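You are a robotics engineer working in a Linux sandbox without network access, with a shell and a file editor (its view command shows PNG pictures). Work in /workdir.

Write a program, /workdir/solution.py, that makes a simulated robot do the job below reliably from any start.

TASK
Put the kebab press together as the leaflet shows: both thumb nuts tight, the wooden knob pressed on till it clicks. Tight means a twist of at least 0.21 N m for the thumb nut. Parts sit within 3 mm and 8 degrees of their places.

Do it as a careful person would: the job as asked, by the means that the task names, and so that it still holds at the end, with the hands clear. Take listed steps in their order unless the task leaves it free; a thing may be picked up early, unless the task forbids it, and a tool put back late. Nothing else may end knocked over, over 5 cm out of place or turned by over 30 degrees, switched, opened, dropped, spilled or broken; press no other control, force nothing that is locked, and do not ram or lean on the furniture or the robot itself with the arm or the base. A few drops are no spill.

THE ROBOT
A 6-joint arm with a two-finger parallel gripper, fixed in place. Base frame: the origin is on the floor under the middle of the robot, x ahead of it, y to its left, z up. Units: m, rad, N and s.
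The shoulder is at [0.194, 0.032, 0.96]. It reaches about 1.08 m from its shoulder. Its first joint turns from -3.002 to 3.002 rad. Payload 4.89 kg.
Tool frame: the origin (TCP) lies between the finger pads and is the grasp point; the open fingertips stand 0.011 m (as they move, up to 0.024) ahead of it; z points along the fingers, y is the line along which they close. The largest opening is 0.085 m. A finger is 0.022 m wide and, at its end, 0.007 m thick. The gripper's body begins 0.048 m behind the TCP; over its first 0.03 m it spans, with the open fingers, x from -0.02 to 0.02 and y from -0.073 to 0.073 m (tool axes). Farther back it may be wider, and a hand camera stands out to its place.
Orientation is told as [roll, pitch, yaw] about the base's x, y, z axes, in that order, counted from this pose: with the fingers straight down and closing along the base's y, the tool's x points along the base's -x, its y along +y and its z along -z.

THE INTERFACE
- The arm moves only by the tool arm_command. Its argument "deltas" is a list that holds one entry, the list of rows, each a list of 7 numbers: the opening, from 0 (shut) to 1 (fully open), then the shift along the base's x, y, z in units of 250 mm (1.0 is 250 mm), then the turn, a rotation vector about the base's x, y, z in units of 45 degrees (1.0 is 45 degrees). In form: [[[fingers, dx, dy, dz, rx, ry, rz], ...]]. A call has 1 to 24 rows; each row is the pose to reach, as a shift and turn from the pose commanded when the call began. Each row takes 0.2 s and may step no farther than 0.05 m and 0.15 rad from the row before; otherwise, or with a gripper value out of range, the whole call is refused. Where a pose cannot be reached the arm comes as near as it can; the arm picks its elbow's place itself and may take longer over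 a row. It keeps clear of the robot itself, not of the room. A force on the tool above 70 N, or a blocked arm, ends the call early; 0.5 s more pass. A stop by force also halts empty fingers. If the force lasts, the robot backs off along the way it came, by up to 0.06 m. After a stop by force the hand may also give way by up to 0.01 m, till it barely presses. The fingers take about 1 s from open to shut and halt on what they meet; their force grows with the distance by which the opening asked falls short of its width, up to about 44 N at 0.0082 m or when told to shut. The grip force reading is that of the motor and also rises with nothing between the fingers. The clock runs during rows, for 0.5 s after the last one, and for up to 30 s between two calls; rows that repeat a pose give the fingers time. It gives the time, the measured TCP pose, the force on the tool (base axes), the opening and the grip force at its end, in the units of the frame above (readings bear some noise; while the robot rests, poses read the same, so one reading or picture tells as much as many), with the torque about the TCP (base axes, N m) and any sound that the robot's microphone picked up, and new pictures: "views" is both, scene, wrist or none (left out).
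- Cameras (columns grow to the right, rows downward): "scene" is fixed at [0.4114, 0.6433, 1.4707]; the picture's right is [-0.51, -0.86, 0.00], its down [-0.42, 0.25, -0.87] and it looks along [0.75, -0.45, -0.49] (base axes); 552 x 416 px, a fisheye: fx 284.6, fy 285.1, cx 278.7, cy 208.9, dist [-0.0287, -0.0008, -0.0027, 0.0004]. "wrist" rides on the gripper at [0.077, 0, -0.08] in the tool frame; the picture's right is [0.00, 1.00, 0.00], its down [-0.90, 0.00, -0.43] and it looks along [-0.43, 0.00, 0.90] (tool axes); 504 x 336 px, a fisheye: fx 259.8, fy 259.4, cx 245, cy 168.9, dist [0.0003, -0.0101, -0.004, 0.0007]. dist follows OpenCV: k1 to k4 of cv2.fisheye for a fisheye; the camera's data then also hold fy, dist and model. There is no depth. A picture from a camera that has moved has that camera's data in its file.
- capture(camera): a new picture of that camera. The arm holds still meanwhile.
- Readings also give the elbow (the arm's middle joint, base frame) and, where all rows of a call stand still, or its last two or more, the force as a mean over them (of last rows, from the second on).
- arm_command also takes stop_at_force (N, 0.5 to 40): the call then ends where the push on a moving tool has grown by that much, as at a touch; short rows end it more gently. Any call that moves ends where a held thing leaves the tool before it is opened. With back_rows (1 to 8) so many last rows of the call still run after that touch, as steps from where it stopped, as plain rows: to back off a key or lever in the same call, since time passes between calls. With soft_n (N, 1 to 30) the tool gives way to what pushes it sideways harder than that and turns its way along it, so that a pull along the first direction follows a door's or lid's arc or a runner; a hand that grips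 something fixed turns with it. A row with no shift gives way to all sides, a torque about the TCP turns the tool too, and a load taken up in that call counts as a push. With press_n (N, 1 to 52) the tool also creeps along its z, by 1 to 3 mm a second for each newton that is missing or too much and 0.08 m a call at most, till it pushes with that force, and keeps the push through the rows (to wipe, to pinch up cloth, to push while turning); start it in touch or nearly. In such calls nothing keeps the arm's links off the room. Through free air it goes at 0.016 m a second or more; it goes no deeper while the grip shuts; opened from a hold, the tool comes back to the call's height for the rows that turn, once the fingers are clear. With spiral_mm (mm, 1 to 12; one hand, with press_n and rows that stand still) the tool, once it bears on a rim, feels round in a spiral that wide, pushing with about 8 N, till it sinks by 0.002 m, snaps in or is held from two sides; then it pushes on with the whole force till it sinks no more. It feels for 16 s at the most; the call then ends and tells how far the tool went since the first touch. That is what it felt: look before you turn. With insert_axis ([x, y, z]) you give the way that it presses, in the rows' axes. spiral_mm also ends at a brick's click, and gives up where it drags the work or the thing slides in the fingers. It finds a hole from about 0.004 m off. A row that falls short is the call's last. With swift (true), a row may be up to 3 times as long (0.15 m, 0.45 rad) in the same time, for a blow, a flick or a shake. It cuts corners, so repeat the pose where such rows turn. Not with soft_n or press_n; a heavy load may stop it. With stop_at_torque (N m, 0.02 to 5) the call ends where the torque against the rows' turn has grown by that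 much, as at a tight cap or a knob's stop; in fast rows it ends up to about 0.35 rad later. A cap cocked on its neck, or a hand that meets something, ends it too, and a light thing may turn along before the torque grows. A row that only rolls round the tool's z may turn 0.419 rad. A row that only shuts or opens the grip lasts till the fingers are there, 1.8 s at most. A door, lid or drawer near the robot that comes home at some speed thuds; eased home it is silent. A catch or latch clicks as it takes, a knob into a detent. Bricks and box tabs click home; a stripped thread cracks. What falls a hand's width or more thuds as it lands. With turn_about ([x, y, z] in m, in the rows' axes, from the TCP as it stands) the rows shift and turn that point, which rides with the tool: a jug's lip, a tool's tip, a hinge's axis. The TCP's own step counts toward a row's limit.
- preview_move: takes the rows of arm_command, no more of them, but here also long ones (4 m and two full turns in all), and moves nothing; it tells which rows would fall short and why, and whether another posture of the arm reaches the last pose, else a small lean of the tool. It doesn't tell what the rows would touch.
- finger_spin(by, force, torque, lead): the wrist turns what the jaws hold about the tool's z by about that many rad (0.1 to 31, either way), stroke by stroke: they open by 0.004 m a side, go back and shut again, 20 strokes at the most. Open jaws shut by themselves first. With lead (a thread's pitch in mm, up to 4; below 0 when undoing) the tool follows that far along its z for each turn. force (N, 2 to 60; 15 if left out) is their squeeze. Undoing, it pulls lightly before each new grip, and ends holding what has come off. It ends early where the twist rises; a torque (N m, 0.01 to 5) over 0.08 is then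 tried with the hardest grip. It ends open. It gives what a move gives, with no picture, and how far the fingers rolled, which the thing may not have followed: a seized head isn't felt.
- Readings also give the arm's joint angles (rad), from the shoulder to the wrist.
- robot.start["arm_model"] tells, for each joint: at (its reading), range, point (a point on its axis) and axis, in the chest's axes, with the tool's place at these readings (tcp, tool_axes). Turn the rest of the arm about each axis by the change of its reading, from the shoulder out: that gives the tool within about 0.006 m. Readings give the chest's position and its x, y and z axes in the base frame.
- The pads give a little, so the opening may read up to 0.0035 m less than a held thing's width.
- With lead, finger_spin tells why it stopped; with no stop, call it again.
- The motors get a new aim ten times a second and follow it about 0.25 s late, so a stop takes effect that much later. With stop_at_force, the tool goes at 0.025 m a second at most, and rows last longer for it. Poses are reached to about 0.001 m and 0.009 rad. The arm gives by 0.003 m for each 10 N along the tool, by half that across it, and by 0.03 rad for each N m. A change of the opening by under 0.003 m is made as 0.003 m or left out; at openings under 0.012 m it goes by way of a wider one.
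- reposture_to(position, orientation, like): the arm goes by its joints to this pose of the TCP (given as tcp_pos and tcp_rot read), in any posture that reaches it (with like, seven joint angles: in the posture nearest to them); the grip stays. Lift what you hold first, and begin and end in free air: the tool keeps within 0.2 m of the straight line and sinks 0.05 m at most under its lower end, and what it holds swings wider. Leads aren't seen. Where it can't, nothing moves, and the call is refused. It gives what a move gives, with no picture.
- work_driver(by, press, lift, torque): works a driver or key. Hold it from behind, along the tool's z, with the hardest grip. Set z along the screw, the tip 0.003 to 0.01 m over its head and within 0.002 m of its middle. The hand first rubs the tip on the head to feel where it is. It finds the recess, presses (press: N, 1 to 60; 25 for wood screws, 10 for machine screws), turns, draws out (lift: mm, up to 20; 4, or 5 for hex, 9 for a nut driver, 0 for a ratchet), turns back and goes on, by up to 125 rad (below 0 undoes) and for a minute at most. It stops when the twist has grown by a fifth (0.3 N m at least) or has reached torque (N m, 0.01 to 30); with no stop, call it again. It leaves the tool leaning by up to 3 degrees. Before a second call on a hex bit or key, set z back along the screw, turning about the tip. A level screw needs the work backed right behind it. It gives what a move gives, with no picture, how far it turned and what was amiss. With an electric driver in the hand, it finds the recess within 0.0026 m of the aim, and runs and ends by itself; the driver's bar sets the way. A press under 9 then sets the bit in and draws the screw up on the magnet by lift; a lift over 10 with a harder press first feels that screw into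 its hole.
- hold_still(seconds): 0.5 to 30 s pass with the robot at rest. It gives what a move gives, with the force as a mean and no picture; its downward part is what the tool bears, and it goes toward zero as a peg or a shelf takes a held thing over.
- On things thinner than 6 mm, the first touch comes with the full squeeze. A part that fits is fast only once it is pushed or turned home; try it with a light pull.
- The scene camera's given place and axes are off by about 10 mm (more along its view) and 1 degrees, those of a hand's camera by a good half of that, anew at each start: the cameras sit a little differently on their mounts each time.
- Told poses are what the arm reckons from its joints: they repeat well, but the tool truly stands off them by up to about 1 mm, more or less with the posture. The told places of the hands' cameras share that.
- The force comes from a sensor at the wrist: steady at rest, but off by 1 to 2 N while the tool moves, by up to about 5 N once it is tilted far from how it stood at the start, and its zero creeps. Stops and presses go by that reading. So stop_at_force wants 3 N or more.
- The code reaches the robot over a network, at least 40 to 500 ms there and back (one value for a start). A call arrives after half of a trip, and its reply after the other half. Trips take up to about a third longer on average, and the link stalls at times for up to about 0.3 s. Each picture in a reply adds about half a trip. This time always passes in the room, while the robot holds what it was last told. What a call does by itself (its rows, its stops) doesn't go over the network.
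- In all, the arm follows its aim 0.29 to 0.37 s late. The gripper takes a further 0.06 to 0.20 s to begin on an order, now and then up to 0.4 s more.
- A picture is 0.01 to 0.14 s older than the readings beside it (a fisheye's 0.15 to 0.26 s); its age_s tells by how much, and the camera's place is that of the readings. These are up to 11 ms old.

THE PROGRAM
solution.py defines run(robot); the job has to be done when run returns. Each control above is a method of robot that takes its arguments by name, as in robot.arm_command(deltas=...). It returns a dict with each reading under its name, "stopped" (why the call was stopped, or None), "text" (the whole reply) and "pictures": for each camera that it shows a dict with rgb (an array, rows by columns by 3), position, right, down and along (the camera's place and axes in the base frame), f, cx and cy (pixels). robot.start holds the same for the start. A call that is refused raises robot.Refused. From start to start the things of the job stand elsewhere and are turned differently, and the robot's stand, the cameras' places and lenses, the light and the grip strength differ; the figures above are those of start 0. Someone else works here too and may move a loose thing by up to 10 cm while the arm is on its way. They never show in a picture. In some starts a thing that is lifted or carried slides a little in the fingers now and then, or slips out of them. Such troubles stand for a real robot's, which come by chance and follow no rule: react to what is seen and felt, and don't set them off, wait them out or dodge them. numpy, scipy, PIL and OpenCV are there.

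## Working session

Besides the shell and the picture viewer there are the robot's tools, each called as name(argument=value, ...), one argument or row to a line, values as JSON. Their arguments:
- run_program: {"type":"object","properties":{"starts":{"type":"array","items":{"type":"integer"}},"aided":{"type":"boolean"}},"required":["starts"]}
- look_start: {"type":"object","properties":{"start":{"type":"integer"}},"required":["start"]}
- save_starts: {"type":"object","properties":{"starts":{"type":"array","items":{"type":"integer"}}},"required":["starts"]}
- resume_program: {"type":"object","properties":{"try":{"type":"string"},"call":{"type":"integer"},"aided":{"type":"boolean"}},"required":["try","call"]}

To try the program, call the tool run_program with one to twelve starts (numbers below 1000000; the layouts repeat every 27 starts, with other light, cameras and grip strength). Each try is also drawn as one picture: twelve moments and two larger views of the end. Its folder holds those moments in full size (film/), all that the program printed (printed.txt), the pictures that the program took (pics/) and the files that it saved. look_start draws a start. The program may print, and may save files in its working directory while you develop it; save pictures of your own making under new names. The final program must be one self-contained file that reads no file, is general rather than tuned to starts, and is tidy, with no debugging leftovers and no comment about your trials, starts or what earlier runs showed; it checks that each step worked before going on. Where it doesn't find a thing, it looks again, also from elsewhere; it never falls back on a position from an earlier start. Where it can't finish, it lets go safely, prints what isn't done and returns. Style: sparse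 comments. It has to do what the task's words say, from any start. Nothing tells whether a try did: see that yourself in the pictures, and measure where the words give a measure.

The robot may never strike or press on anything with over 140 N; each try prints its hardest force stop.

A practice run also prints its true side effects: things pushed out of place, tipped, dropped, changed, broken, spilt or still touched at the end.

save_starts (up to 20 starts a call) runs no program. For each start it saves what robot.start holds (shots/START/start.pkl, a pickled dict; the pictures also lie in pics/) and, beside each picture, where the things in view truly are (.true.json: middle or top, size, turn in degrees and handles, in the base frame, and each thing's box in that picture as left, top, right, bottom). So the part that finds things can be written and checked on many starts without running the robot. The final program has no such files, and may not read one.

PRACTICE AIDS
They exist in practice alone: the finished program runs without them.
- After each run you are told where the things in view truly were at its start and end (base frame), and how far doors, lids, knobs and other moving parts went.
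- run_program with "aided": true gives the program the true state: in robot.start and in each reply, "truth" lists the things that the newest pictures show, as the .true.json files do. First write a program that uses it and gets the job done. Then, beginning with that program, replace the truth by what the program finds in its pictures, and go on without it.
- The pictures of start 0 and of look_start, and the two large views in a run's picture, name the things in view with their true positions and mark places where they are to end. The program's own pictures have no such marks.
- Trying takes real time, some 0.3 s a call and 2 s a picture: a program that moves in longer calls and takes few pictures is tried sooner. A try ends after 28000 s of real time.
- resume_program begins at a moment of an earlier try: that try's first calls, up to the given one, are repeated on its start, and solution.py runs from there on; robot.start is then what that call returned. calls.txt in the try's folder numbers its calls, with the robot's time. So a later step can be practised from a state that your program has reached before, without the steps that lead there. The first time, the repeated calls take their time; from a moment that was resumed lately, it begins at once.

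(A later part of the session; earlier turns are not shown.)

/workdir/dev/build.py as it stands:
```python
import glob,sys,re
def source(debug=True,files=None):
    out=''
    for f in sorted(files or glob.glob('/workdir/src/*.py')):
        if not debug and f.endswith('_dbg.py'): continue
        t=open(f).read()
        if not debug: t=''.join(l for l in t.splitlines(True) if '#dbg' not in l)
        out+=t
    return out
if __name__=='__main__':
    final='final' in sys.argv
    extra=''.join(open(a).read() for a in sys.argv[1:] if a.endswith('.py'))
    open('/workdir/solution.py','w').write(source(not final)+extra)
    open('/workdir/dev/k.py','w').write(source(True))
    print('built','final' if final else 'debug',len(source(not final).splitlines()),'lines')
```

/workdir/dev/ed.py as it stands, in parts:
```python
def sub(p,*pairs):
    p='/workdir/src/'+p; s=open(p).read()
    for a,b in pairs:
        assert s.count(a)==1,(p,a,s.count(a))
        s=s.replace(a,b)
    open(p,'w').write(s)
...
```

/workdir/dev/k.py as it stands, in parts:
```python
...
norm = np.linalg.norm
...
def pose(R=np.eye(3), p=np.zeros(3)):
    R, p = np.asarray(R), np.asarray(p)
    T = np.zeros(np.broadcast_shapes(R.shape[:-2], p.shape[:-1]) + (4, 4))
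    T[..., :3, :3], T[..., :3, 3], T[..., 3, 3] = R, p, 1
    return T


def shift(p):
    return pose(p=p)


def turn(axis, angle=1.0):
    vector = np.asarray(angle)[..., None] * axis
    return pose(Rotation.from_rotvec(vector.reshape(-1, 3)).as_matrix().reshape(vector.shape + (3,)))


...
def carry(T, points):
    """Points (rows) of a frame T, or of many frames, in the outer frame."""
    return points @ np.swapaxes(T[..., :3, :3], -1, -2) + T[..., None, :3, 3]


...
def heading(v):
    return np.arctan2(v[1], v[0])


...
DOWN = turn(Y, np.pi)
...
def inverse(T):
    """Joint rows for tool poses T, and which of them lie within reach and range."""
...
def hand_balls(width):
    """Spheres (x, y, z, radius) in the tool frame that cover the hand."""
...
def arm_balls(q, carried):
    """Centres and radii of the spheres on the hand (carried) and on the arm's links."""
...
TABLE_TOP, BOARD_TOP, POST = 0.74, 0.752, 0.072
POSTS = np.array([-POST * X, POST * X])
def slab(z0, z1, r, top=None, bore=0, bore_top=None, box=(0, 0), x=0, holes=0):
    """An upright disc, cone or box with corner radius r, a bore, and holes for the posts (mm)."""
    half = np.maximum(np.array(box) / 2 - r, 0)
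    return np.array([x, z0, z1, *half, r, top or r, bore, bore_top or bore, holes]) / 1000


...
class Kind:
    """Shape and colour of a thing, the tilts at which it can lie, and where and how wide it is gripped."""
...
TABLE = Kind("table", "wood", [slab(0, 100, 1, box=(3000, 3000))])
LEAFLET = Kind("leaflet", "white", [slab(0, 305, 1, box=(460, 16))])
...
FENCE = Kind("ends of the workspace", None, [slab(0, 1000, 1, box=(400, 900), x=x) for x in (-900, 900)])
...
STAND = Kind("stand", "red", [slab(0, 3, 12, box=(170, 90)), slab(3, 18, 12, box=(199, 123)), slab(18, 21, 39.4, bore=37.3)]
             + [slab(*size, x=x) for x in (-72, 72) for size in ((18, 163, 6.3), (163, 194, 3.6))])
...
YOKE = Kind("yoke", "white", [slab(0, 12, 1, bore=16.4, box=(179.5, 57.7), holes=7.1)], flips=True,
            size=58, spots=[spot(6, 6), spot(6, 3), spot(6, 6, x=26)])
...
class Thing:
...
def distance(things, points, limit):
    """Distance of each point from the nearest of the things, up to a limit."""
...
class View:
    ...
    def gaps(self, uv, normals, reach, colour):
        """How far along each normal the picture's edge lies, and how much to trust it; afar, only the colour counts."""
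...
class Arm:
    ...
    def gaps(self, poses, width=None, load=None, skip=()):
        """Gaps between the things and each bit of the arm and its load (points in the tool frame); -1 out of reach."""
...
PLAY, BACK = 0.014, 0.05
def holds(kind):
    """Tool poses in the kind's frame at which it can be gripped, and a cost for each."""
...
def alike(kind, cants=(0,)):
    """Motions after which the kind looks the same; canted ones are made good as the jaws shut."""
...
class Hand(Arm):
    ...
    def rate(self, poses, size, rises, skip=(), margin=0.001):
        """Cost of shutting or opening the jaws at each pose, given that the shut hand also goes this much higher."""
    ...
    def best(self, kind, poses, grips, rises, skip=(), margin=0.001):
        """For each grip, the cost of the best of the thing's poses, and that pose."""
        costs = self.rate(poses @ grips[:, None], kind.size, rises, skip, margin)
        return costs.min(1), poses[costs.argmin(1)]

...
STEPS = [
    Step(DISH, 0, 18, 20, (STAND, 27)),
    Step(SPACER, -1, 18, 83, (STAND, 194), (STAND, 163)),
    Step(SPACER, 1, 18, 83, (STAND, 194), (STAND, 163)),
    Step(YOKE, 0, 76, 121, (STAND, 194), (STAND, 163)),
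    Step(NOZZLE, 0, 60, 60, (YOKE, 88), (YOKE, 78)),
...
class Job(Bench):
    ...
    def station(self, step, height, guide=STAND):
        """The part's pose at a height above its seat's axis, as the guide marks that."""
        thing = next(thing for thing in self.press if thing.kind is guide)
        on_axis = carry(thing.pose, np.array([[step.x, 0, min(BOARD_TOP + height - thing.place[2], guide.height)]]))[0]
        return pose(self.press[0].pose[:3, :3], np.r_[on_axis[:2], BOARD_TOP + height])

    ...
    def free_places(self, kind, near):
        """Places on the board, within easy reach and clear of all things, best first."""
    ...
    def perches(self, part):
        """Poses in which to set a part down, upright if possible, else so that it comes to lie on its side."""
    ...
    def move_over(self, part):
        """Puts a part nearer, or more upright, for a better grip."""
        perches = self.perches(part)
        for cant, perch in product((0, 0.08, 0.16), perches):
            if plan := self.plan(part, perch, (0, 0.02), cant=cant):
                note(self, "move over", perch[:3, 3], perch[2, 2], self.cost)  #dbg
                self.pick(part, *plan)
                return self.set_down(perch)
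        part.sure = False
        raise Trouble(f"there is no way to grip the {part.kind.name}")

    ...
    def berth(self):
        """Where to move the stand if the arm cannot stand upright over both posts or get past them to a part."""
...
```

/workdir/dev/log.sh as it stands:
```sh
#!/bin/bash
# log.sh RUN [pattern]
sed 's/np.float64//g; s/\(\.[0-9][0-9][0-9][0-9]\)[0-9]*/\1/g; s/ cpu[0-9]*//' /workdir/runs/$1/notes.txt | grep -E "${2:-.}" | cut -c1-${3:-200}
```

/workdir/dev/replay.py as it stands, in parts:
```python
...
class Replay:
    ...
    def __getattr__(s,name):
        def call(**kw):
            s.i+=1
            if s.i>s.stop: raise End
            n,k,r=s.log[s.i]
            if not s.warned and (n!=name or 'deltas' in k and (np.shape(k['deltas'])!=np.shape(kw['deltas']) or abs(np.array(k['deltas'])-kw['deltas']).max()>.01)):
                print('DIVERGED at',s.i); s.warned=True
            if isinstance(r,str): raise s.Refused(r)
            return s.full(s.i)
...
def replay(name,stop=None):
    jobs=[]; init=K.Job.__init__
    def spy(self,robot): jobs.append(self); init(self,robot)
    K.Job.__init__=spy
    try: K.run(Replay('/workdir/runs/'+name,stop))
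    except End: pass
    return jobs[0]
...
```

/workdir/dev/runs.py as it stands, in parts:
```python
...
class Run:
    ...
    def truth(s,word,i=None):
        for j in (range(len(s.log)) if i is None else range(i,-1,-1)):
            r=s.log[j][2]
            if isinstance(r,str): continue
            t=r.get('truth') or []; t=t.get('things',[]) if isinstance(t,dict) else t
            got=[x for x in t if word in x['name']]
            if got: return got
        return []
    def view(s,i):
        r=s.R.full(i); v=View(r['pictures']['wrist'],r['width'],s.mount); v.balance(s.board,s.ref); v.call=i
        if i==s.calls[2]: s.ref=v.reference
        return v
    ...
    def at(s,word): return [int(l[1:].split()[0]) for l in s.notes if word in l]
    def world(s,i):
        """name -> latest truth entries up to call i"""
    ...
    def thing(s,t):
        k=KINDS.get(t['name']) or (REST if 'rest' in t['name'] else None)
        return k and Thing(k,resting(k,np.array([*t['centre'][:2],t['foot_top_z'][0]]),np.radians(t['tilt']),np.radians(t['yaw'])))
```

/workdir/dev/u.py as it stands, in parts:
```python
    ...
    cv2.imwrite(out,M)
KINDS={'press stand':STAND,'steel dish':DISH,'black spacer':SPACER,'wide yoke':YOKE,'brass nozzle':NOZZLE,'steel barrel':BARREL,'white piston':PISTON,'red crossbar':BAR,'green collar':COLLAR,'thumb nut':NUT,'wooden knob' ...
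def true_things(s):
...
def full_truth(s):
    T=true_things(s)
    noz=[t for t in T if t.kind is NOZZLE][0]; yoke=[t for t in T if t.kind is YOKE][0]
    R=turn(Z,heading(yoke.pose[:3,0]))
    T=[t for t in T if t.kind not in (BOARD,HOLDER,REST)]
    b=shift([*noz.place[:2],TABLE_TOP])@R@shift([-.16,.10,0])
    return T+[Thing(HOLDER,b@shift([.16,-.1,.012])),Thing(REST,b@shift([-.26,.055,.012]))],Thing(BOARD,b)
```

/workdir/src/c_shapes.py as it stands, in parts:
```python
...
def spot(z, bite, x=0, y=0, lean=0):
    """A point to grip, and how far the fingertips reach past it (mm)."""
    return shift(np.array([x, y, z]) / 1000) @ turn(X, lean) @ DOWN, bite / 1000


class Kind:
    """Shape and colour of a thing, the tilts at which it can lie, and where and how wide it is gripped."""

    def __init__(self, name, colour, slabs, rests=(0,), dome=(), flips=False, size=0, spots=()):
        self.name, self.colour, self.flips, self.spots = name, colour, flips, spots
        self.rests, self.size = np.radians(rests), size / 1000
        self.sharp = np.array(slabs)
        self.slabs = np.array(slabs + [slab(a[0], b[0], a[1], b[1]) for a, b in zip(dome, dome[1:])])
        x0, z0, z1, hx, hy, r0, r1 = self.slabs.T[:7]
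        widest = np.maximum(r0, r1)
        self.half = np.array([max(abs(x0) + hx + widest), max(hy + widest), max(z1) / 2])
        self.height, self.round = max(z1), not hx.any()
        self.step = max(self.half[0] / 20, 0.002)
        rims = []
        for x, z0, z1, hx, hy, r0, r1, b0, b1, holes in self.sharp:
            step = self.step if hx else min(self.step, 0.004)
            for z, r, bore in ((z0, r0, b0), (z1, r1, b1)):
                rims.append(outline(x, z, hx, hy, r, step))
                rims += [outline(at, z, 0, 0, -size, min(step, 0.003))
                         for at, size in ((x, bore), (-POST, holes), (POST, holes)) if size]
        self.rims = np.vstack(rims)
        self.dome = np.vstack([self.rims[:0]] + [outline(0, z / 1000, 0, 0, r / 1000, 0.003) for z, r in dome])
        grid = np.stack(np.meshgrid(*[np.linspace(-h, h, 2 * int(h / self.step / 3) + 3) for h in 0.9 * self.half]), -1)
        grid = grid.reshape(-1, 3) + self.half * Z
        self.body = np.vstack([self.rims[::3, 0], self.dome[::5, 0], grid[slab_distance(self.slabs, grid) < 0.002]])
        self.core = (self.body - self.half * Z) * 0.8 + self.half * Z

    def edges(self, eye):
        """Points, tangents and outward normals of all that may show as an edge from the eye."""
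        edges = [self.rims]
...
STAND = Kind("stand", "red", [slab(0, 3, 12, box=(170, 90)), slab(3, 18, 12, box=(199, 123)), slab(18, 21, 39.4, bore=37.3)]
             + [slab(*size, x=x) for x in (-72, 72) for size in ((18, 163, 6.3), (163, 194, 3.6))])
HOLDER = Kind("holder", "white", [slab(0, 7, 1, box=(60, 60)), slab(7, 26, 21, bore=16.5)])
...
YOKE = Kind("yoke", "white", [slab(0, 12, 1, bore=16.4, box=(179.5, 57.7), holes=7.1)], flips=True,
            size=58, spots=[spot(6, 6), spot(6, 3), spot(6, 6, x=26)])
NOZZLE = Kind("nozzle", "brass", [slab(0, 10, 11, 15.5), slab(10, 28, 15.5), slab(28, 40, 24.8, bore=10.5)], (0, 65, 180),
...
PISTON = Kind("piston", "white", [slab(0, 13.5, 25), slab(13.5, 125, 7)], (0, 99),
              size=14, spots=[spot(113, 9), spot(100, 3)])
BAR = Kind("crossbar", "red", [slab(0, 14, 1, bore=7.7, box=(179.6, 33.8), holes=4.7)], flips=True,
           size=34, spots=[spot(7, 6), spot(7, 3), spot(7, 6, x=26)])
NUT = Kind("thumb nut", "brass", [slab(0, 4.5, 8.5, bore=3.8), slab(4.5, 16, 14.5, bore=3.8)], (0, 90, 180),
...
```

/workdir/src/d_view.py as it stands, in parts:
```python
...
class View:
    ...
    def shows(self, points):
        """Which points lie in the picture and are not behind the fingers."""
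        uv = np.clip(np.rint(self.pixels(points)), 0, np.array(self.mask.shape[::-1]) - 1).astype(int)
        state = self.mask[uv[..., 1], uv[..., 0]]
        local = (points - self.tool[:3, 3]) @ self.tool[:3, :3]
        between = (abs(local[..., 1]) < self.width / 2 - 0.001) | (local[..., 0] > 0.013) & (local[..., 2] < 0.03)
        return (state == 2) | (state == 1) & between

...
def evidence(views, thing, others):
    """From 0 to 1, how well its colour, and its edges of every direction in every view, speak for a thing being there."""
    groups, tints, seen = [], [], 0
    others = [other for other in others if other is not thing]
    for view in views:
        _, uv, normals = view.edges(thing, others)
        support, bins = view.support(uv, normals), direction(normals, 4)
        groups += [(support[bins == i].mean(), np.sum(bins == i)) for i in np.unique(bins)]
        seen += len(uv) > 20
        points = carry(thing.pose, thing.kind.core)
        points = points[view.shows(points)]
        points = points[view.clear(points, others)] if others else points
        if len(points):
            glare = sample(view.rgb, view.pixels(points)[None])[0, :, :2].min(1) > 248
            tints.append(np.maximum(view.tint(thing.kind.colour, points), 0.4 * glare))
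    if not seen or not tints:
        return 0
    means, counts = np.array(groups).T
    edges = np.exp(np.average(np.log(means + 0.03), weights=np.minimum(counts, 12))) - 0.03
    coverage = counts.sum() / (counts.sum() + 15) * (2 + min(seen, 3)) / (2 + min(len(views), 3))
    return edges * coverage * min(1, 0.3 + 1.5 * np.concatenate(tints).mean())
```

```bash
cd /workdir/dev && ./log.sh 026_start17 . 230 | grep -v confirm | head -70
```

```text
[16 47s] locate 0.41 stand [ 0.8697 -0.2752  0.849 ] t0 err[ 1.7 -1.2  0. ] tt0
[16 47s] locate 0.44 crossbar [ 0.9853 -0.0493  0.773 ] t0 err[ 2.3 -0.3 -0. ] tt0
[16 47s] locate 0.43 nozzle [ 0.6122 -0.2723  0.78  ] t0 err[ 0.2 -0.3  0. ] tt0
[16 47s] mount [ 0.6  0.8  0.9 -9.1  0.  -7.3]
[16 47s] locate 0.44 collar [0.9626 0.0826 0.76  ] t0 err[ 1.6 -0.4  0. ] tt0
[16 47s] locate 0.52 thumb nut [ 0.5877 -0.3491  0.76  ] t0 err[ 1.7 -0.1 -0. ] tt0
[16 47s] locate 0.45 thumb nut [ 0.664  -0.5682  0.76  ] t0 err[ 1.  -0.2 -0. ] tt0
[16 47s] locate 0.51 knob [ 0.4114 -0.3851  0.77  ] t0 err[ 1.4 -0.1 -0. ] tt0
[16 47s] locate 0.5 yoke [ 1.0515 -0.1171  0.772 ] t0 err[ 1.5 -0.1  0. ] tt0
[16 47s] locate 0.57 spacer [ 0.8151 -0.0902  0.781 ] t0 err[ 1.1 -0.2  0. ] tt0
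[16 47s] locate 0.52 spacer [0.9348 0.0225 0.781 ] t0 err[ 1.8 -0.5  0. ] tt0
[16 47s] locate 0.5 piston [ 0.6063 -0.5357  0.8145] t0 err[ 1.3 -0.7  0.5] tt0
[16 47s] locate 0.39 dish [ 0.6926 -0.1363  0.7635] t0 err[ 0.6 -0.3 -0.5] tt0
[16 47s] locate 0.43 barrel [ 0.7713 -0.4821  0.7895] t0 err[ 1.3 -0.1  0.5] tt0
[27 109s] mount [ 0.7  1.   1.1 -8.6 -0.  -7.2]
[27 109s] stand stand [ 0.8695 -0.275   0.849 ] t0 err[ 1.5 -1.  -0. ] tt0
[27 109s] drag [[-0.0307 -0.0256  0.    ]
 [-0.101  -0.0641  0.    ]] 0.9556
[31 135s] dragged F[-6.0, 15.4, 0.0] M[0.06, -0.2, 0.19] w0.0127  
[42 161s] drag [[-0.03   -0.0264  0.    ]
 [-0.09   -0.0634  0.    ]] 0.9521
[46 184s] dragged F[13.7, 6.7, -1.1] M[0.25, 0.07, -0.12] w0.0127  
[57 214s] drag [[-0.0288 -0.0278  0.    ]
 [-0.0849 -0.0681  0.    ]] 0.9526
[61 234s] dragged F[14.8, 5.5, -1.8] M[0.17, 0.0, -0.12] w0.0127  
[72 261s] drag [[-0.0676 -0.064   0.    ]
 [-0.0276 -0.029   0.    ]] 0.9512
[76 279s] dragged F[21.9, -8.4, -1.1] M[-0.02, 0.37, -0.16] w0.0127  
[87 308s] drag [[-0.0263 -0.0301  0.    ]
 [-0.0521 -0.0423  0.    ]] 0.9520
[91 325s] dragged F[12.5, 6.8, -1.2] M[0.27, 0.24, -0.14] w0.0127  
[102 354s] drag [[-0.0283 -0.0283  0.    ]
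 [-0.05   -0.05    0.    ]] 0.9515
[106 372s] dragged F[15.3, 6.9, -1.2] M[0.27, 0.19, -0.13] w0.0127  
[117 401s] drag [[-0.0259 -0.0277  0.    ]
 [-0.0218 -0.0335  0.    ]] 0.9522
[121 418s] dragged F[17.7, -1.9, -1.3] M[0.18, 0.0, -0.21] w0.0127  
[154 520s] == dish [0.33 0.29 0.  ]
[160 549s] gripped 0.0047 [ 0.44    0.512  -0.2044] [-0.4 -0.8 -0.5]
[161 550s] bias 0.42 [-0.5  0.2 -0.8 -6.7 -4.3 -2.4] dish [ 0.6914 -0.1362  0.764 ] t0 err[ 0.4 -0.2  0. ] tt0
[165 562s] held  0.42 0.46 [-0.4  0.   0.2 -0.   1.7 -0. ] dish [ 0.7696 -0.3334  0.8019] t0 err[ 0.6  0.6 -0.1] tt0
[165 562s] red 91 0.86
[167 566s] entry 27 at 22.8 off [-0.1411 -0.5142] F[-1.9, -0.2, -0.2] M[-0.04, -0.19, -0.02] w0.0047  
[168 568s] down at 18.0 F[-1.5, 0.0, 0.8] M[-0.03, -0.19, 0.0] w0.0047  
[171 573s] seated [ 0.9495 -0.7013] [-0.7814  0.717 ]
[171 573s] drag [[-0.02 -0.03  0.  ]
 [-0.02 -0.03  0.  ]] 0.9502
[175 586s] dragged F[3.1, 11.8, 0.0] M[0.25, -0.2, -0.11] w0.0127  
[186 612s] drag [[-0.0058 -0.0078  0.    ]
 [-0.0142 -0.0322  0.    ]] 0.9509
[190 630s] dragged F[13.8, 0.5, -1.2] M[0.21, 0.17, -0.22] w0.0127  
[223 734s] == spacer [0.22 0.07 0.  ]
[228 763s] gripped 0.0249 [0.289  0.4643 0.2097] [ 0.4 -0.5 -0.3]
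[229 764s] bias 0.4 [ -0.4  -0.6  -0.3 -11.1  -0.   -3. ] spacer [ 0.8156 -0.0905  0.7814] t1 err[ 1.6 -0.5  0.4] tt2
[232 773s] held  0.46 0.47 [ 0.1  0.  -0.5 -0.  -0.6 -0. ] spacer [ 0.6874 -0.3294  0.9868] t0 err[ 0.4 -0.4 -0.2] tt1
[232 773s] red 123 0.91
[234 776s] entry 194 at 189.7 off [0.5462 0.0986] F[0.5, -1.0, -0.9] M[0.1, 0.08, -0.04] w0.0249  
[236 780s] entry 163 at 159.0 off [-0.2147 -0.3654] F[0.5, -1.2, -0.8] M[0.13, 0.07, -0.03] w0.0249  
[237 783s] down at 111.9 F[0.6, -1.0, -1.5] M[0.09, 0.13, -0.06] w0.0249 stopped in row 12: touch 
[240 791s] held  0.46 0.45 [ 0.1 -0.  -0.4  0.  -0.9  0. ] spacer [ 0.688  -0.3286  0.987 ] t0 err[-0.  -0.6 -0. ] tt1
[240 791s] red 124 0.9
[242 794s] entry 194 at 190.7 off [-0.3191 -0.3488] F[1.2, -0.9, -0.8] M[0.1, 0.17, -0.05] w0.0249  
[244 798s] entry 163 at 159.5 off [-0.2147  0.0346] F[0.5, -1.7, -0.7] M[0.18, 0.14, -0.05] w0.0249  
[245 801s] down at 119.8 F[0.5, -1.4, -1.4] M[0.14, 0.16, -0.06] w0.0249 stopped in row 11: touch 
[246 805s] TROUBLE the spacer does not go in
[249 812s] held  0.52 0.51 [ 0.1 -0.  -0.5  0.   2.1  0. ] spacer [ 0.7408 -0.1738  0.8014] t0 err[-0.2 -0.8 -0.6] tt1
[276 897s] == spacer [0.22 0.07 0.  ]
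[281 923s] gripped 0.0253 [ 0.0356  0.2257 -0.6897] [ 0.4 -0.6 -0.5]
[282 924s] bias 0.39 [ -0.2  -0.4   0.  -12.2  -4.7  -3.3] spacer [ 0.7425 -0.1739  0.7812] t0 err[1.5 0.1 0.2] tt1
[285 933s] held  0.44 0.44 [-0.3 -0.   0.3  0.   4.8  0. ] spacer [ 0.6873 -0.3288  0.9865] t0 err[ 0.3  0.2 -0.5] tt2
```

```bash
cd /workdir/dev && export OMP_NUM_THREADS=1 OPENBLAS_NUM_THREADS=1 && cat > t19.py <<'E'
from runs import *
r=Run('026_start17')
for i in [27]+[c+9 for c in r.at('dragged')]:
    t=r.truth('press stand',i)[0]; print(i,t['centre'],t['yaw'])
for c in r.at('dragged'):
    print(c,r.log[c-1][2]['tcp_pos'],np.round(np.subtract(r.log[c][2]['tcp_pos'],r.log[c-1][2]['tcp_pos']),4),r.log[c][2]['tcp_rot'])
print(r.at('no way to grip')[0])
E
python3 t19.py; cat t17.py
```

```text
27 [0.868, -0.274, 0.849] 131.0
40 [0.853, -0.28, 0.849] 142.0
55 [0.836, -0.285, 0.849] 152.0
70 [0.822, -0.291, 0.849] 161.0
85 [0.808, -0.307, 0.849] 148.0
100 [0.793, -0.314, 0.849] 158.0
115 [0.778, -0.319, 0.849] 167.0
130 [0.769, -0.333, 0.849] 156.0
184 [0.755, -0.343, 0.849] 166.0
199 [0.753, -0.356, 0.849] 158.0
31 [0.816, -0.2249, 0.8666] [-0.0308 -0.0208 -0.0029] [-0.011, 0.527, -2.42]
46 [0.7978, -0.2266, 0.866] [-0.0248 -0.0231 -0.0016] [-0.012, 0.511, 1.421]
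61 [0.7772, -0.2433, 0.8658] [-0.0241 -0.0252 -0.0018] [0.0, 0.506, 1.082]
76 [0.8926, -0.3071, 0.8659] [-0.0221 -0.0312  0.0003] [-0.014, 0.522, 1.223]
91 [0.7487, -0.2616, 0.8661] [-0.0226 -0.0261 -0.0019] [-0.005, 0.515, 1.274]
106 [0.7299, -0.2792, 0.866] [-0.0229 -0.0249 -0.002 ] [-0.007, 0.517, 1.181]
121 [0.8523, -0.3275, 0.8665] [-0.017  -0.0333 -0.0014] [-0.007, 0.517, 1.073]
175 [0.7066, -0.3133, 0.8654] [-0.0174 -0.0239 -0.0012] [0.009, 0.535, -1.197]
190 [0.8287, -0.3534, 0.8664] [-0.0099 -0.0309 -0.002 ] [-0.005, 0.515, 1.068]
313
"""berth on truth"""
from u import *
class Fake(Job):
    def __init__(s): s.tool=shift([.5,0,1.05])@DOWN; s.width=s.opening=.085; s.held=None
for s in [int(a) for a in sys.argv[1:]] or range(27):
    T,B=full_truth(s); h=Fake(); t0=time.time(); h.board=B
    h.things=[Thing(TABLE,shift((TABLE_TOP-.1)*Z)),B,Thing(FENCE,B.pose),Thing(LEAFLET,B.pose@shift([-0.075,0.275,0])@turn(X,-0.4))]+T
    st=[t for t in T if t.kind is STAND][0]; h.press=[st]; at=h.berth()
    print(s,'%.0fs'%(time.time()-t0),None if at is None else (carry(at,POSTS)-carry(st.pose,POSTS))[:,:2].round(3).tolist(),flush=True)
```

View /workdir/runs/026_start17/film.png

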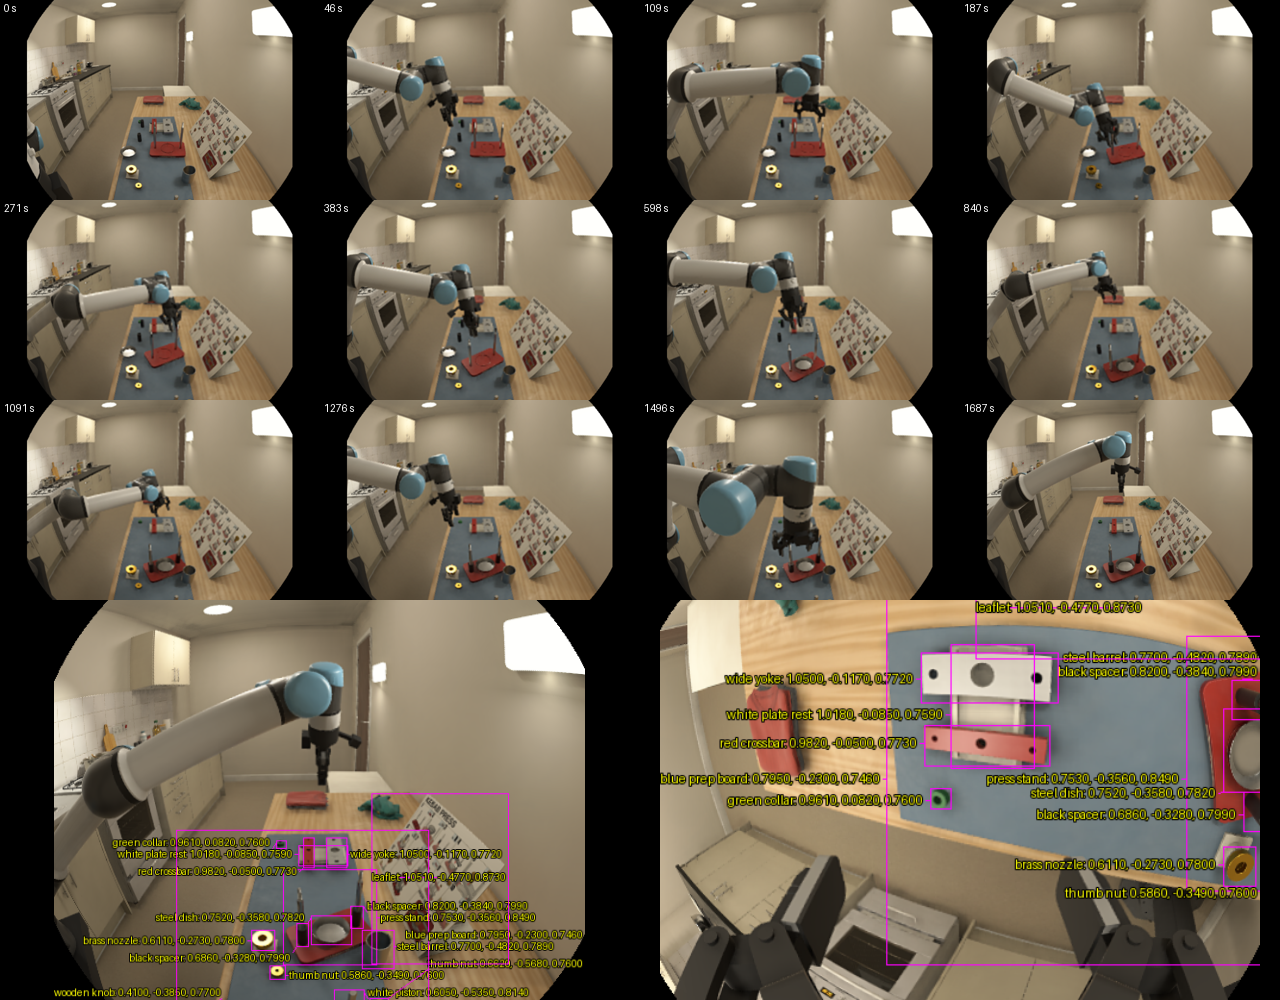

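```bash
cd /workdir/dev && export OMP_NUM_THREADS=1 OPENBLAS_NUM_THREADS=1 && cat > t20.py <<'E'
from replay import *
import io,contextlib
t0=time.time()
with contextlib.redirect_stdout(io.StringIO()) as f: j=replay('026_start17',313)
print([l for l in f.getvalue().split('\n') if 'DIVERGED' in l],time.time()-t0)
pickle.dump([(t.kind.name,t.pose,t in j.press) for t in j.things],open('/workdir/tmp/w17.pkl','wb'))
for t in j.things: print(t.kind.name,t.middle,np.degrees(heading(t.pose[:3,0])).round())
E
timeout 560 python3 t20.py
```

```text
[] 178.85164785385132
table [0.   0.   0.69] 0.0
board [ 0.7971 -0.2305  0.746 ] -135.0
ends of the workspace [ 0.795 -0.235  1.24 ] -135.0
leaflet [ 1.0312 -0.4618  0.876 ] -133.0
stand [ 0.754  -0.3567  0.849 ] -22.0
crossbar [ 0.9839 -0.0503  0.773 ] -135.0
nozzle [ 0.6124 -0.2731  0.78  ] -135.0
collar [0.9621 0.082  0.76  ] -135.0
thumb nut [ 0.5871 -0.3496  0.76  ] -135.0
thumb nut [ 0.6634 -0.5684  0.76  ] -135.0
knob [ 0.4112 -0.3854  0.77  ] -135.0
yoke [ 1.051  -0.1175  0.772 ] -135.0
piston [ 0.6057 -0.5364  0.8145] -135.0
barrel [ 0.7707 -0.4824  0.7895] -135.0
holder [ 0.6131 -0.2726  0.765 ] -135.0
rest [ 1.0186 -0.0867  0.759 ] -135.0
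dish [ 0.7541 -0.3567  0.7815] -22.0
spacer [ 0.6869 -0.3287  0.799 ] -22.0
spacer [ 0.8203 -0.3843  0.799 ] -22.0
```

```bash
cd /workdir/dev && export OMP_NUM_THREADS=1 OPENBLAS_NUM_THREADS=1 && cat > fake.py <<'E'
from u import *
ALL={k.name:k for k in vars(K).values() if isinstance(k,Kind)}
class Fake(Job):
    def __init__(s): s.tool=shift([.5,0,1.05])@DOWN; s.width=s.opening=.085; s.held=None; s.random=np.random.default_rng(0)
def load(f):
    h=Fake(); W=pickle.load(open(f,'rb')); h.things=[Thing(ALL[n],p) for n,p,_ in W]; h.press=[t for t,w in zip(h.things,W) if w[2]]; h.board=h.things[1]; return h
def of(h,k): return [t for t in h.things if t.kind is k]
E
cat > t21.py <<'E'
from fake import *
h=load('/workdir/tmp/w17.pkl'); y=of(h,YOKE)[0]; st=h.press[0]
grips,c=holds(YOKE); print(len(grips))
P=(y.pose@alike(YOKE)@grips[:,None]).reshape(-1,4,4)
q,ok=inverse(P); ok&=P[:,2,2]<-0.4
for T,qq in zip(P[ok],q[ok]):
    g=[h.gaps((shift(r*Z)@T@shift(-b*Z))[None],YOKE.size+PLAY,skip=[y]).min() for r,b in ((0,0),(0,BACK/3),(0,BACK/1.5),(0,BACK),(0.01,0))]
    print(T[:3,3],T[:3,2],'q3 %.2f'%qq[2],np.round(g,3))
E
python3 t21.py
```

```text
51
[ 1.0443 -0.1242  0.7815] [ 0.4999  0.5001 -0.7071] q3 0.47 [-0.021 -0.03  -0.033 -0.028 -0.02 ]
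[ 1.0428 -0.1257  0.7787] [ 0.6122  0.6125 -0.5   ] q3 0.54 [-0.056 -0.068 -0.064 -0.051 -0.056]
[ 1.0428 -0.1257  0.7787] [ 0.6122  0.6125 -0.5   ] q3 0.54 [-0.056 -0.068 -0.064 -0.051 -0.056]
[ 1.0443 -0.1242  0.7815] [ 0.4999  0.5001 -0.7071] q3 0.47 [-0.021 -0.03  -0.033 -0.028 -0.02 ]
[ 1.0443 -0.1242  0.7815] [ 0.4999  0.5001 -0.7071] q3 0.47 [-0.021 -0.03  -0.033 -0.028 -0.02 ]
[ 1.0428 -0.1257  0.7787] [ 0.6122  0.6125 -0.5   ] q3 0.54 [-0.056 -0.068 -0.064 -0.051 -0.056]
[ 1.0428 -0.1257  0.7787] [ 0.6122  0.6125 -0.5   ] q3 0.54 [-0.056 -0.068 -0.064 -0.051 -0.056]
[ 1.0443 -0.1242  0.7815] [ 0.4999  0.5001 -0.7071] q3 0.47 [-0.021 -0.03  -0.033 -0.028 -0.02 ]
[ 1.0428 -0.1257  0.7836] [ 0.4999  0.5001 -0.7071] q3 0.49 [-0.022 -0.031 -0.032 -0.026 -0.022]
[ 1.0409 -0.1275  0.7802] [ 0.6122  0.6125 -0.5   ] q3 0.55 [-0.058 -0.07  -0.061 -0.048 -0.058]
[ 1.0409 -0.1275  0.7802] [ 0.6122  0.6125 -0.5   ] q3 0.55 [-0.058 -0.07  -0.061 -0.048 -0.058]
[ 1.0428 -0.1257  0.7836] [ 0.4999  0.5001 -0.7071] q3 0.49 [-0.022 -0.031 -0.032 -0.026 -0.022]
[ 1.0428 -0.1257  0.7836] [ 0.4999  0.5001 -0.7071] q3 0.49 [-0.022 -0.031 -0.032 -0.026 -0.022]
[ 1.0409 -0.1275  0.7802] [ 0.6122  0.6125 -0.5   ] q3 0.55 [-0.058 -0.07  -0.061 -0.048 -0.058]
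[ 1.0409 -0.1275  0.7802] [ 0.6122  0.6125 -0.5   ] q3 0.55 [-0.058 -0.07  -0.061 -0.048 -0.058]
[ 1.0428 -0.1257  0.7836] [ 0.4999  0.5001 -0.7071] q3 0.49 [-0.022 -0.031 -0.032 -0.026 -0.022]
[ 1.0627 -0.1058  0.7815] [ 0.4999  0.5001 -0.7071] q3 0.30 [-0.004 -0.01  -0.016 -0.019 -0.004]
[ 1.0279 -0.1406  0.7836] [ 0.3535  0.3536 -0.866 ] q3 0.37 [0.006 0.013 0.019 0.028 0.014]
[ 1.0259 -0.1426  0.7815] [ 0.4999  0.5001 -0.7071] q3 0.60 [-0.043 -0.046 -0.038 -0.034 -0.041]
[ 1.0244 -0.1441  0.7787] [ 0.6122  0.6125 -0.5   ] q3 0.65 [-0.066 -0.054 -0.041 -0.033 -0.066]
[ 1.0244 -0.1441  0.7787] [ 0.6122  0.6125 -0.5   ] q3 0.65 [-0.066 -0.054 -0.041 -0.033 -0.066]
[ 1.0259 -0.1426  0.7815] [ 0.4999  0.5001 -0.7071] q3 0.60 [-0.043 -0.046 -0.038 -0.034 -0.041]
[ 1.0279 -0.1406  0.7836] [ 0.3535  0.3536 -0.866 ] q3 0.37 [0.006 0.013 0.019 0.028 0.014]
```

```bash
cd /workdir/dev && export OMP_NUM_THREADS=1 OPENBLAS_NUM_THREADS=1 && cat > t21.py <<'E'
from fake import *
h=load('/workdir/tmp/w17.pkl'); y=of(h,YOKE)[0]; st=h.press[0]
print(h.free_places(YOKE,y.middle))
grips,c=holds(YOKE)
more,poses=h.best(YOKE,y.pose@alike(YOKE),grips,(0,0.01),[y]); print(more)
step=STEPS[3]
print(h.best(YOKE,h.station(step,step.free)@alike(YOKE),grips,step.rises,[y])[0])
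for g in grips[np.isfinite(more)]: print(g)
for p in h.perches(y): print(p[:3,3],h.best(YOKE,p@alike(YOKE),grips[np.isfinite(more)],(0,.02),[y])[0])
E
python3 t21.py
```

```text
[array([ 0.7549, -0.1315,  0.752 ]), array([ 0.8113, -0.1882,  0.752 ])]
[   inf    inf    inf    inf    inf    inf    inf    inf    inf    inf    inf    inf    inf    inf    inf    inf    inf    inf    inf    inf    inf    inf    inf    inf    inf    inf    inf    inf
    inf    inf    inf    inf    inf    inf    inf    inf    inf    inf    inf    inf    inf    inf    inf 0.3941    inf    inf    inf    inf 0.378     inf    inf]
[0.0915    inf    inf    inf    inf    inf    inf 0.0689 0.0005 0.0915    inf    inf    inf    inf    inf    inf 0.0689 0.0005 0.0744 0.5439    inf    inf    inf    inf 0.3373 0.0689 0.0005 0.0744
 0.5439    inf    inf    inf    inf 0.3373 0.0689 0.0005 0.0693    inf    inf    inf    inf 0.0006 0.1111    inf    inf    inf    inf    inf    inf 0.1105 0.0004]
[[-0.866   0.     -0.5     0.0327]
 [ 0.      1.      0.      0.    ]
 [ 0.5     0.     -0.866   0.0176]
 [ 0.      0.      0.      1.    ]]
[[ 0.866   0.     -0.5     0.0327]
 [ 0.      1.      0.      0.    ]
 [ 0.5     0.      0.866  -0.0056]
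 [ 0.      0.      0.      1.    ]]
[ 0.7549 -0.1315  0.752 ] [inf inf]
[ 0.7549 -0.1315  0.752 ] [inf inf]
[ 0.7549 -0.1315  0.752 ] [inf inf]
[ 0.7549 -0.1315  0.752 ] [inf inf]
[ 0.8113 -0.1882  0.752 ] [inf inf]
[ 0.8113 -0.1882  0.752 ] [inf inf]
[ 0.8113 -0.1882  0.752 ] [inf inf]
[ 0.8113 -0.1882  0.752 ] [inf inf]
```

```bash
cd /workdir/dev && export OMP_NUM_THREADS=1 OPENBLAS_NUM_THREADS=1 && cat > t22.py <<'E'
from fake import *
T,B=full_truth(17); h=Fake(); h.board=B
h.things=[Thing(TABLE,shift((TABLE_TOP-.1)*Z)),B,Thing(FENCE,B.pose),Thing(LEAFLET,B.pose@shift([-0.075,0.275,0])@turn(X,-0.4))]+T
st=of(h,STAND)[0]; h.press=[st]; y=of(h,YOKE)[0]
poses=(y.pose@alike(YOKE)@holds(YOKE)[0][:,None]).reshape(-1,4,4); c=h.rate(poses,YOKE.size,(0,),[y,st]); P=poses[np.isfinite(c)]
print(len(P)); cen,rad=arm_balls(inverse(P)[0],hand_balls(YOKE.size+PLAY))
# map: where may a post stand?
xs=np.arange(0.6,0.96,0.01); ys=np.arange(-0.12,-0.42,-0.01)
post=Kind('p',None,[slab(18,163,6.3),slab(163,194,3.6)])
print('      '+''.join('%4.0f'%(x*100) for x in xs))
for yy in ys:
    print('%5.2f '%yy+''.join('%4.0f'%(1000*(distance([Thing(post,shift([x,yy,BOARD_TOP]))],cen,rad+.05)-rad).min(1).max()) for x in xs))
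E
python3 t22.py
```

```text
18
        60  61  62  63  64  65  66  67  68  69  70  71  72  73  74  75  76  77  78  79  80  81  82  83  84  85  86  87  88  89  90  91  92  93  94  95
-0.12   50  50  50  50  50  50  50  50  50  50  50  50  50  50  50  50  50  50  50  50  50  50  50  50  50  50  50  50  50  49  39  36  39  30  20  11
-0.13   50  50  50  50  50  50  50  50  50  50  50  50  50  50  50  50  50  50  50  50  50  50  50  50  50  50  50  50  49  43  40  30  33  28  20  13
-0.14   50  50  50  50  50  50  50  50  50  50  50  50  50  48  45  42  41  41  42  45  48  50  50  50  50  50  50  50  49  39  39  32  24  20  14   6
-0.15   50  50  50  50  50  50  50  50  50  50  50  50  50  43  35  33  31  31  33  35  38  43  48  50  50  50  50  50  49  40  31  28  21  13   7   0
-0.16   42  46  50  50  50  50  50  50  50  50  50  47  43  40  31  23  21  21  23  25  29  34  40  44  48  50  50  42  42  35  27  21  16   8  -1  -6
-0.17   33  38  43  47  50  50  50  50  50  50  46  41  35  37  30  20  11  11  13  16  20  26  30  35  40  45  49  42  35  28  21  14  10   2  -4  -8
-0.18   24  29  34  37  42  47  50  50  49  46  41  32  32  28  30  20  11   2   3   7  12  18  21  26  32  36  41  35  28  20  14   7   3  -4 -12 -16
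-0.19   16  21  24  28  33  38  41  45  44  38  38  28  25  22  24  22  13   4  -4  -2   4   8  12  18  22  27  32  28  22  14   6   0  -2 -10 -17 -26
-0.20    8  12  15  19  25  28  32  36  40  31  34  26  16  20  16  17  17   8   1  -6  -4  -1   4  10  13  18  24  20  14   8  -0  -6  -6 -15 -23 -29
-0.21    1   2   6  11  16  19  23  28  33  28  25  24  14  11  14   9  11  14   7   1  -3  -7  -4   0   5  10  14  14   6  -0  -6  -6  -8 -17 -25 -31
-0.22   -1  -4  -3   3   7  10  14  20  25  26  16  20  16   6   6   8   3   7   9   6  -1  -8 -12  -9  -4   2   5   7  -0  -6  -6  -5  -7 -16 -24 -29
-0.23   -2  -5  -6  -5  -3   1   6  12  15  19  15  11  15  10   1   0   5   1   0   1  -5 -10 -13 -16 -11  -8  -3  -1   0  -2  -3  -1  -3 -11 -18 -22
-0.24   -1  -4  -6  -6  -9  -8  -2   2   6  10  15   5   8   8   5  -1  -3  -3  -8  -7  -9 -14 -17 -17 -14 -11  -7  -1   5   3   3   4   2  -5 -10 -14
-0.25    1  -2  -4  -5 -10 -12 -10  -7  -3   2   8   8  -1   2   4   1  -6  -9 -16 -14 -11 -16 -18 -18 -16 -10  -3   4  11  10  10   9   7   3  -2  -4
-0.26    4   1  -1  -4  -8 -11 -13 -14 -12  -6  -1   3   3  -5  -1  -2 -10 -19 -21 -21 -17 -17 -18 -17 -15  -9  -2   6  14  18  18  15  14  10   7   5
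-0.27    8   5   3  -2  -6  -9 -10 -13 -17 -14 -10  -6  -1   1  -9  -8 -16 -22 -23 -27 -24 -25 -24 -17 -13  -6   0   5  13  22  24  22  21  17  15  15
-0.28   13  11   7   2  -2  -4  -6 -11 -15 -18 -19 -15  -9  -6 -13 -15 -22 -30 -31 -29 -30 -27 -18 -11  -4  -5   5   5   9  18  28  30  28  25  24  23
-0.29   19  17  12   7   4   1  -2  -7 -11 -14 -15 -20 -17 -14 -20 -24 -26 -29 -35 -34 -27 -18 -17  -7   2   2   6  10   7  16  25  35  37  34  33  32
-0.30   26  23  18  13  10   7   2  -2  -6  -9 -12 -17 -21 -23 -24 -29 -28 -35 -31 -27 -21 -14 -12  -4   4   7   2  12  10  14  24  33  43  43  42  41
-0.31   33  29  24  20  17  14   8   3   0  -2  -7 -12 -16 -18 -21 -27 -31 -32 -32 -24 -14  -7 -10  -2   3  12   6   9  17  14  24  33  43  50  50  50
-0.32   41  36  31  27  24  20  14  10   7   4  -1  -6 -10 -11 -17 -22 -26 -27 -30 -22 -12  -3  -7   0  -0   9  12   8  18  23  24  34  44  50  50  50
-0.33   48  43  38  35  32  26  22  18  15  10   5   1  -2  -5 -11 -16 -19 -21 -24 -17  -8   0  -9  -2   1   8  18  16  18  28  30  36  45  50  50  50
-0.34   50  50  46  43  39  34  29  25  23  17  12   8   6   1  -4  -9 -12 -14 -20 -20 -11  -1  -3  -4   6   7  17  24  23  29  38  39  47  50  50  50
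-0.35   50  50  50  50  46  41  37  34  30  25  20  17  14   8   3  -1  -3  -8 -13 -18 -14  -4   3  -3   5  13  18  28  32  31  40  48  50  50  50  50
-0.36   50  50  50  50  50  49  45  42  37  32  28  25  21  16  11   8   5  -1  -6 -10 -12  -5   5   6   5  15  20  30  39  40  43  50  50  50  50  50
-0.37   50  50  50  50  50  50  50  50  45  41  37  34  29  24  20  16  13   7   3  -1  -3  -4   5  15  12  17  27  32  42  50  50  50  50  50  50  50
-0.38   50  50  50  50  50  50  50  50  50  49  45  42  37  32  28  25  20  15  11   8   6   6   7  16  21  20  29  37  45  50  50  50  50  50  50  50
-0.39   50  50  50  50  50  50  50  50  50  50  50  50  45  41  37  34  28  24  20  17  16  15  16  19  28  30  32  42  49  50  50  50  50  50  50  50
-0.40   50  50  50  50  50  50  50  50  50  50  50  50  50  50  46  42  37  33  29  27  25  25  26  27  31  40  40  45  50  50  50  50  50  50  50  50
-0.41   50  50  50  50  50  50  50  50  50  50  50  50  50  50  50  50  46  42  39  36  35  35  35  37  39  44  50  50  50  50  50  50  50  50  50  50
```

```bash
cd /workdir/dev && export OMP_NUM_THREADS=1 OPENBLAS_NUM_THREADS=1 && cat > t23.py <<'E'
from replay import *
import io,contextlib
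def spy(self):
    pickle.dump([(t.kind.name,t.pose,t in self.press) for t in self.things],open('/workdir/tmp/w17a.pkl','wb')); raise End
K.Job.berth=spy
with contextlib.redirect_stdout(io.StringIO()) as f: j=replay('026_start17',40)
E
python3 t23.py; cat > t22.py <<'E'
from fake import *
h=load('/workdir/tmp/w17a.pkl'); st=h.press[0]; y=of(h,YOKE)[0]
t0=time.time(); at=h.berth(); print(time.time()-t0,carry(st.pose,POSTS),carry(at,POSTS))
for part in h.loose:
    poses=(part.pose@alike(part.kind)@holds(part.kind)[0][:,None]).reshape(-1,4,4); c=h.rate(poses,part.kind.size,(0,),[part,st]); P=poses[np.isfinite(c)]
    if not len(P): print(part.kind.name,'none'); continue
    cen,rad=arm_balls(inverse(P)[0],hand_balls(part.kind.size+PLAY))
    g=[(distance([Thing(STAND,a)],cen,rad+.05)-rad).min(1) for a in (st.pose,at)]
    print(part.kind.name,len(P),[round(x.max(),4) for x in g],P[g[1].argmax()][:3,3],P[g[1].argmax()][:3,2])
E
python3 t22.py
```

```text
7.591584920883179 [[ 0.8224 -0.2205  0.752 ]
 [ 0.9166 -0.3295  0.752 ]] [[ 0.6834 -0.3364  0.752 ]
 [ 0.8156 -0.3936  0.752 ]]
crossbar 41 [np.float64(0.0323), np.float64(0.05)] [ 0.9812 -0.0532  0.7894] [ 0.1832  0.1828 -0.9659]
nozzle 389 [np.float64(0.05), np.float64(0.05)] [ 0.6033 -0.2629  0.804 ] [ 0.6113 -0.6134 -0.5   ]
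collar 93 [np.float64(0.05), np.float64(0.05)] [0.9626 0.0824 0.7782] [-0. -0. -1.]
thumb nut 188 [np.float64(0.05), np.float64(0.0492)] [ 0.5732 -0.3451  0.7776] [ 0.6826 -0.1845 -0.7071]
thumb nut 75 [np.float64(0.05), np.float64(0.05)] [ 0.6662 -0.5641  0.7788] [-0.1298 -0.2239 -0.9659]
knob 341 [np.float64(0.05), np.float64(0.05)] [ 0.4178 -0.3789  0.7867] [-0.5002 -0.4998 -0.7071]
yoke 18 [np.float64(-0.0123), np.float64(0.0187)] [ 1.0283 -0.1403  0.7836] [ 0.3536  0.3535 -0.866 ]
spacer 490 [np.float64(0.05), np.float64(0.05)] [ 0.8187 -0.0772  0.8079] [-0.226 -0.836 -0.5  ]
spacer 344 [np.float64(0.05), np.float64(0.05)] [0.9313 0.0354 0.8079] [ 0.2223 -0.837  -0.5   ]
piston 299 [np.float64(0.05), np.float64(0.05)] [ 0.6028 -0.5231  0.8725] [ 0.2223 -0.837  -0.5   ]
dish 116 [np.float64(0.05), np.float64(0.05)] [ 0.6685 -0.0965  0.7773] [-0.2575 -0.7435 -0.6171]
barrel 121 [np.float64(0.05), np.float64(0.0484)] [ 0.7687 -0.4859  0.8231] [ 0.251   0.4324 -0.866 ]
```

```bash
cd /workdir/dev && export OMP_NUM_THREADS=1 OPENBLAS_NUM_THREADS=1 && cat > e.py <<'E'
from ed import *
sub('c_shapes.py',
('''    """Shape and colour of a thing, the tilts at which it can lie, and where and how wide it is gripped."""

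    def __init__(self, name, colour, slabs, rests=(0,), dome=(), flips=False, size=0, spots=()):''',
'''    """Shape of a thing, its colour (up to a height), the tilts at which it can lie, and where and how wide it is gripped."""

    def __init__(self, name, colour, slabs, rests=(0,), dome=(), flips=False, size=0, spots=(), coloured=1000):'''),
('''        self.core = (self.body - self.half * Z) * 0.8 + self.half * Z
''','''        self.core = (self.body - self.half * Z) * 0.8 + self.half * Z
        paint = self.body[self.body[:, 2] < coloured / 1000]
        self.paint = 0.8 * paint + 0.2 * paint.mean(0)
'''),
("for size in ((18, 163, 6.3), (163, 194, 3.6))])","for size in ((18, 163, 6.3), (163, 194, 3.6))], coloured=22)"),
("size=14, spots=[spot(113, 9), spot(100, 3)])","size=14, spots=[spot(113, 9), spot(100, 3)], coloured=14)"),
("spots=[spot(6, 6), spot(6, 3), spot(6, 6, x=26)]","spots=[spot(6, 6), spot(6, 3), spot(6, 6, x=26), spot(9, 2, x=26)]"),
("spots=[spot(7, 6), spot(7, 3), spot(7, 6, x=26)]","spots=[spot(7, 6), spot(7, 3), spot(7, 6, x=26), spot(9, 2, x=26)]"),
)
sub('d_view.py',
("points = carry(thing.pose, thing.kind.core)\n        points = points[view.shows(points)]\n        points = points[view.clear","points = carry(thing.pose, thing.kind.paint)\n        points = points[view.shows(points)]\n        points = points[view.clear"),
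)
E
python3 e.py && cat > t24.py <<'E'
"""seat evidence, with the part there (picture after letting go) and not there (same step of the part before)"""
from runs import *
ORD=['steel dish','black spacer','black spacer','wide yoke','brass nozzle','steel barrel','white piston','red crossbar','thumb nut','thumb nut','green collar','wooden knob']
for name in sys.argv[1:]:
    r=Run(name); seats=r.at('seated'); out=[]
    calls=[int(l[1:].split()[0]) for l,n in zip(r.notes,r.notes[1:]) if 'confirm' in l and ('seated' in n or 'DOUBT' in n)]
    for c in calls:
        l=[l for l in r.notes if l.startswith('[%d '%c) and 'confirm' in l][0]
        W=[t for t in map(r.thing,r.world(c)) if t]
        k=[k for k in KINDS.values() if k.name in l][0]; p=np.array(re.findall(r'-?\d+\.?\d*',l.split(k.name)[1])[:3],float)
        st=[t for t in W if t.kind is STAND][0]
        W=[t for t in W if not(t.kind is k and norm(t.middle-p)<0.02)]
        th=Thing(k,pose(st.pose[:3,:3],p-k.height/2*Z))
        v=r.view(max(i for i in r.calls if i<=c))
        print(name,c,k.name,l.split()[3],'%.2f'%evidence([v],th,W))
E
python3 t24.py 026_start9 026_start12 026_start26 | grep -E "piston|barrel"
```

```text
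026_start9 177 barrel 0.28 0.28
026_start9 193 piston 0.15 0.14
026_start9 198 piston 0.22 0.29
026_start12 243 barrel 0.26 0.26
026_start12 259 piston 0.16 0.12
026_start12 265 piston 0.22 0.23
026_start26 229 barrel 0.28 0.28
026_start26 245 piston 0.14 0.13
026_start26 251 piston 0.19 0.23
```

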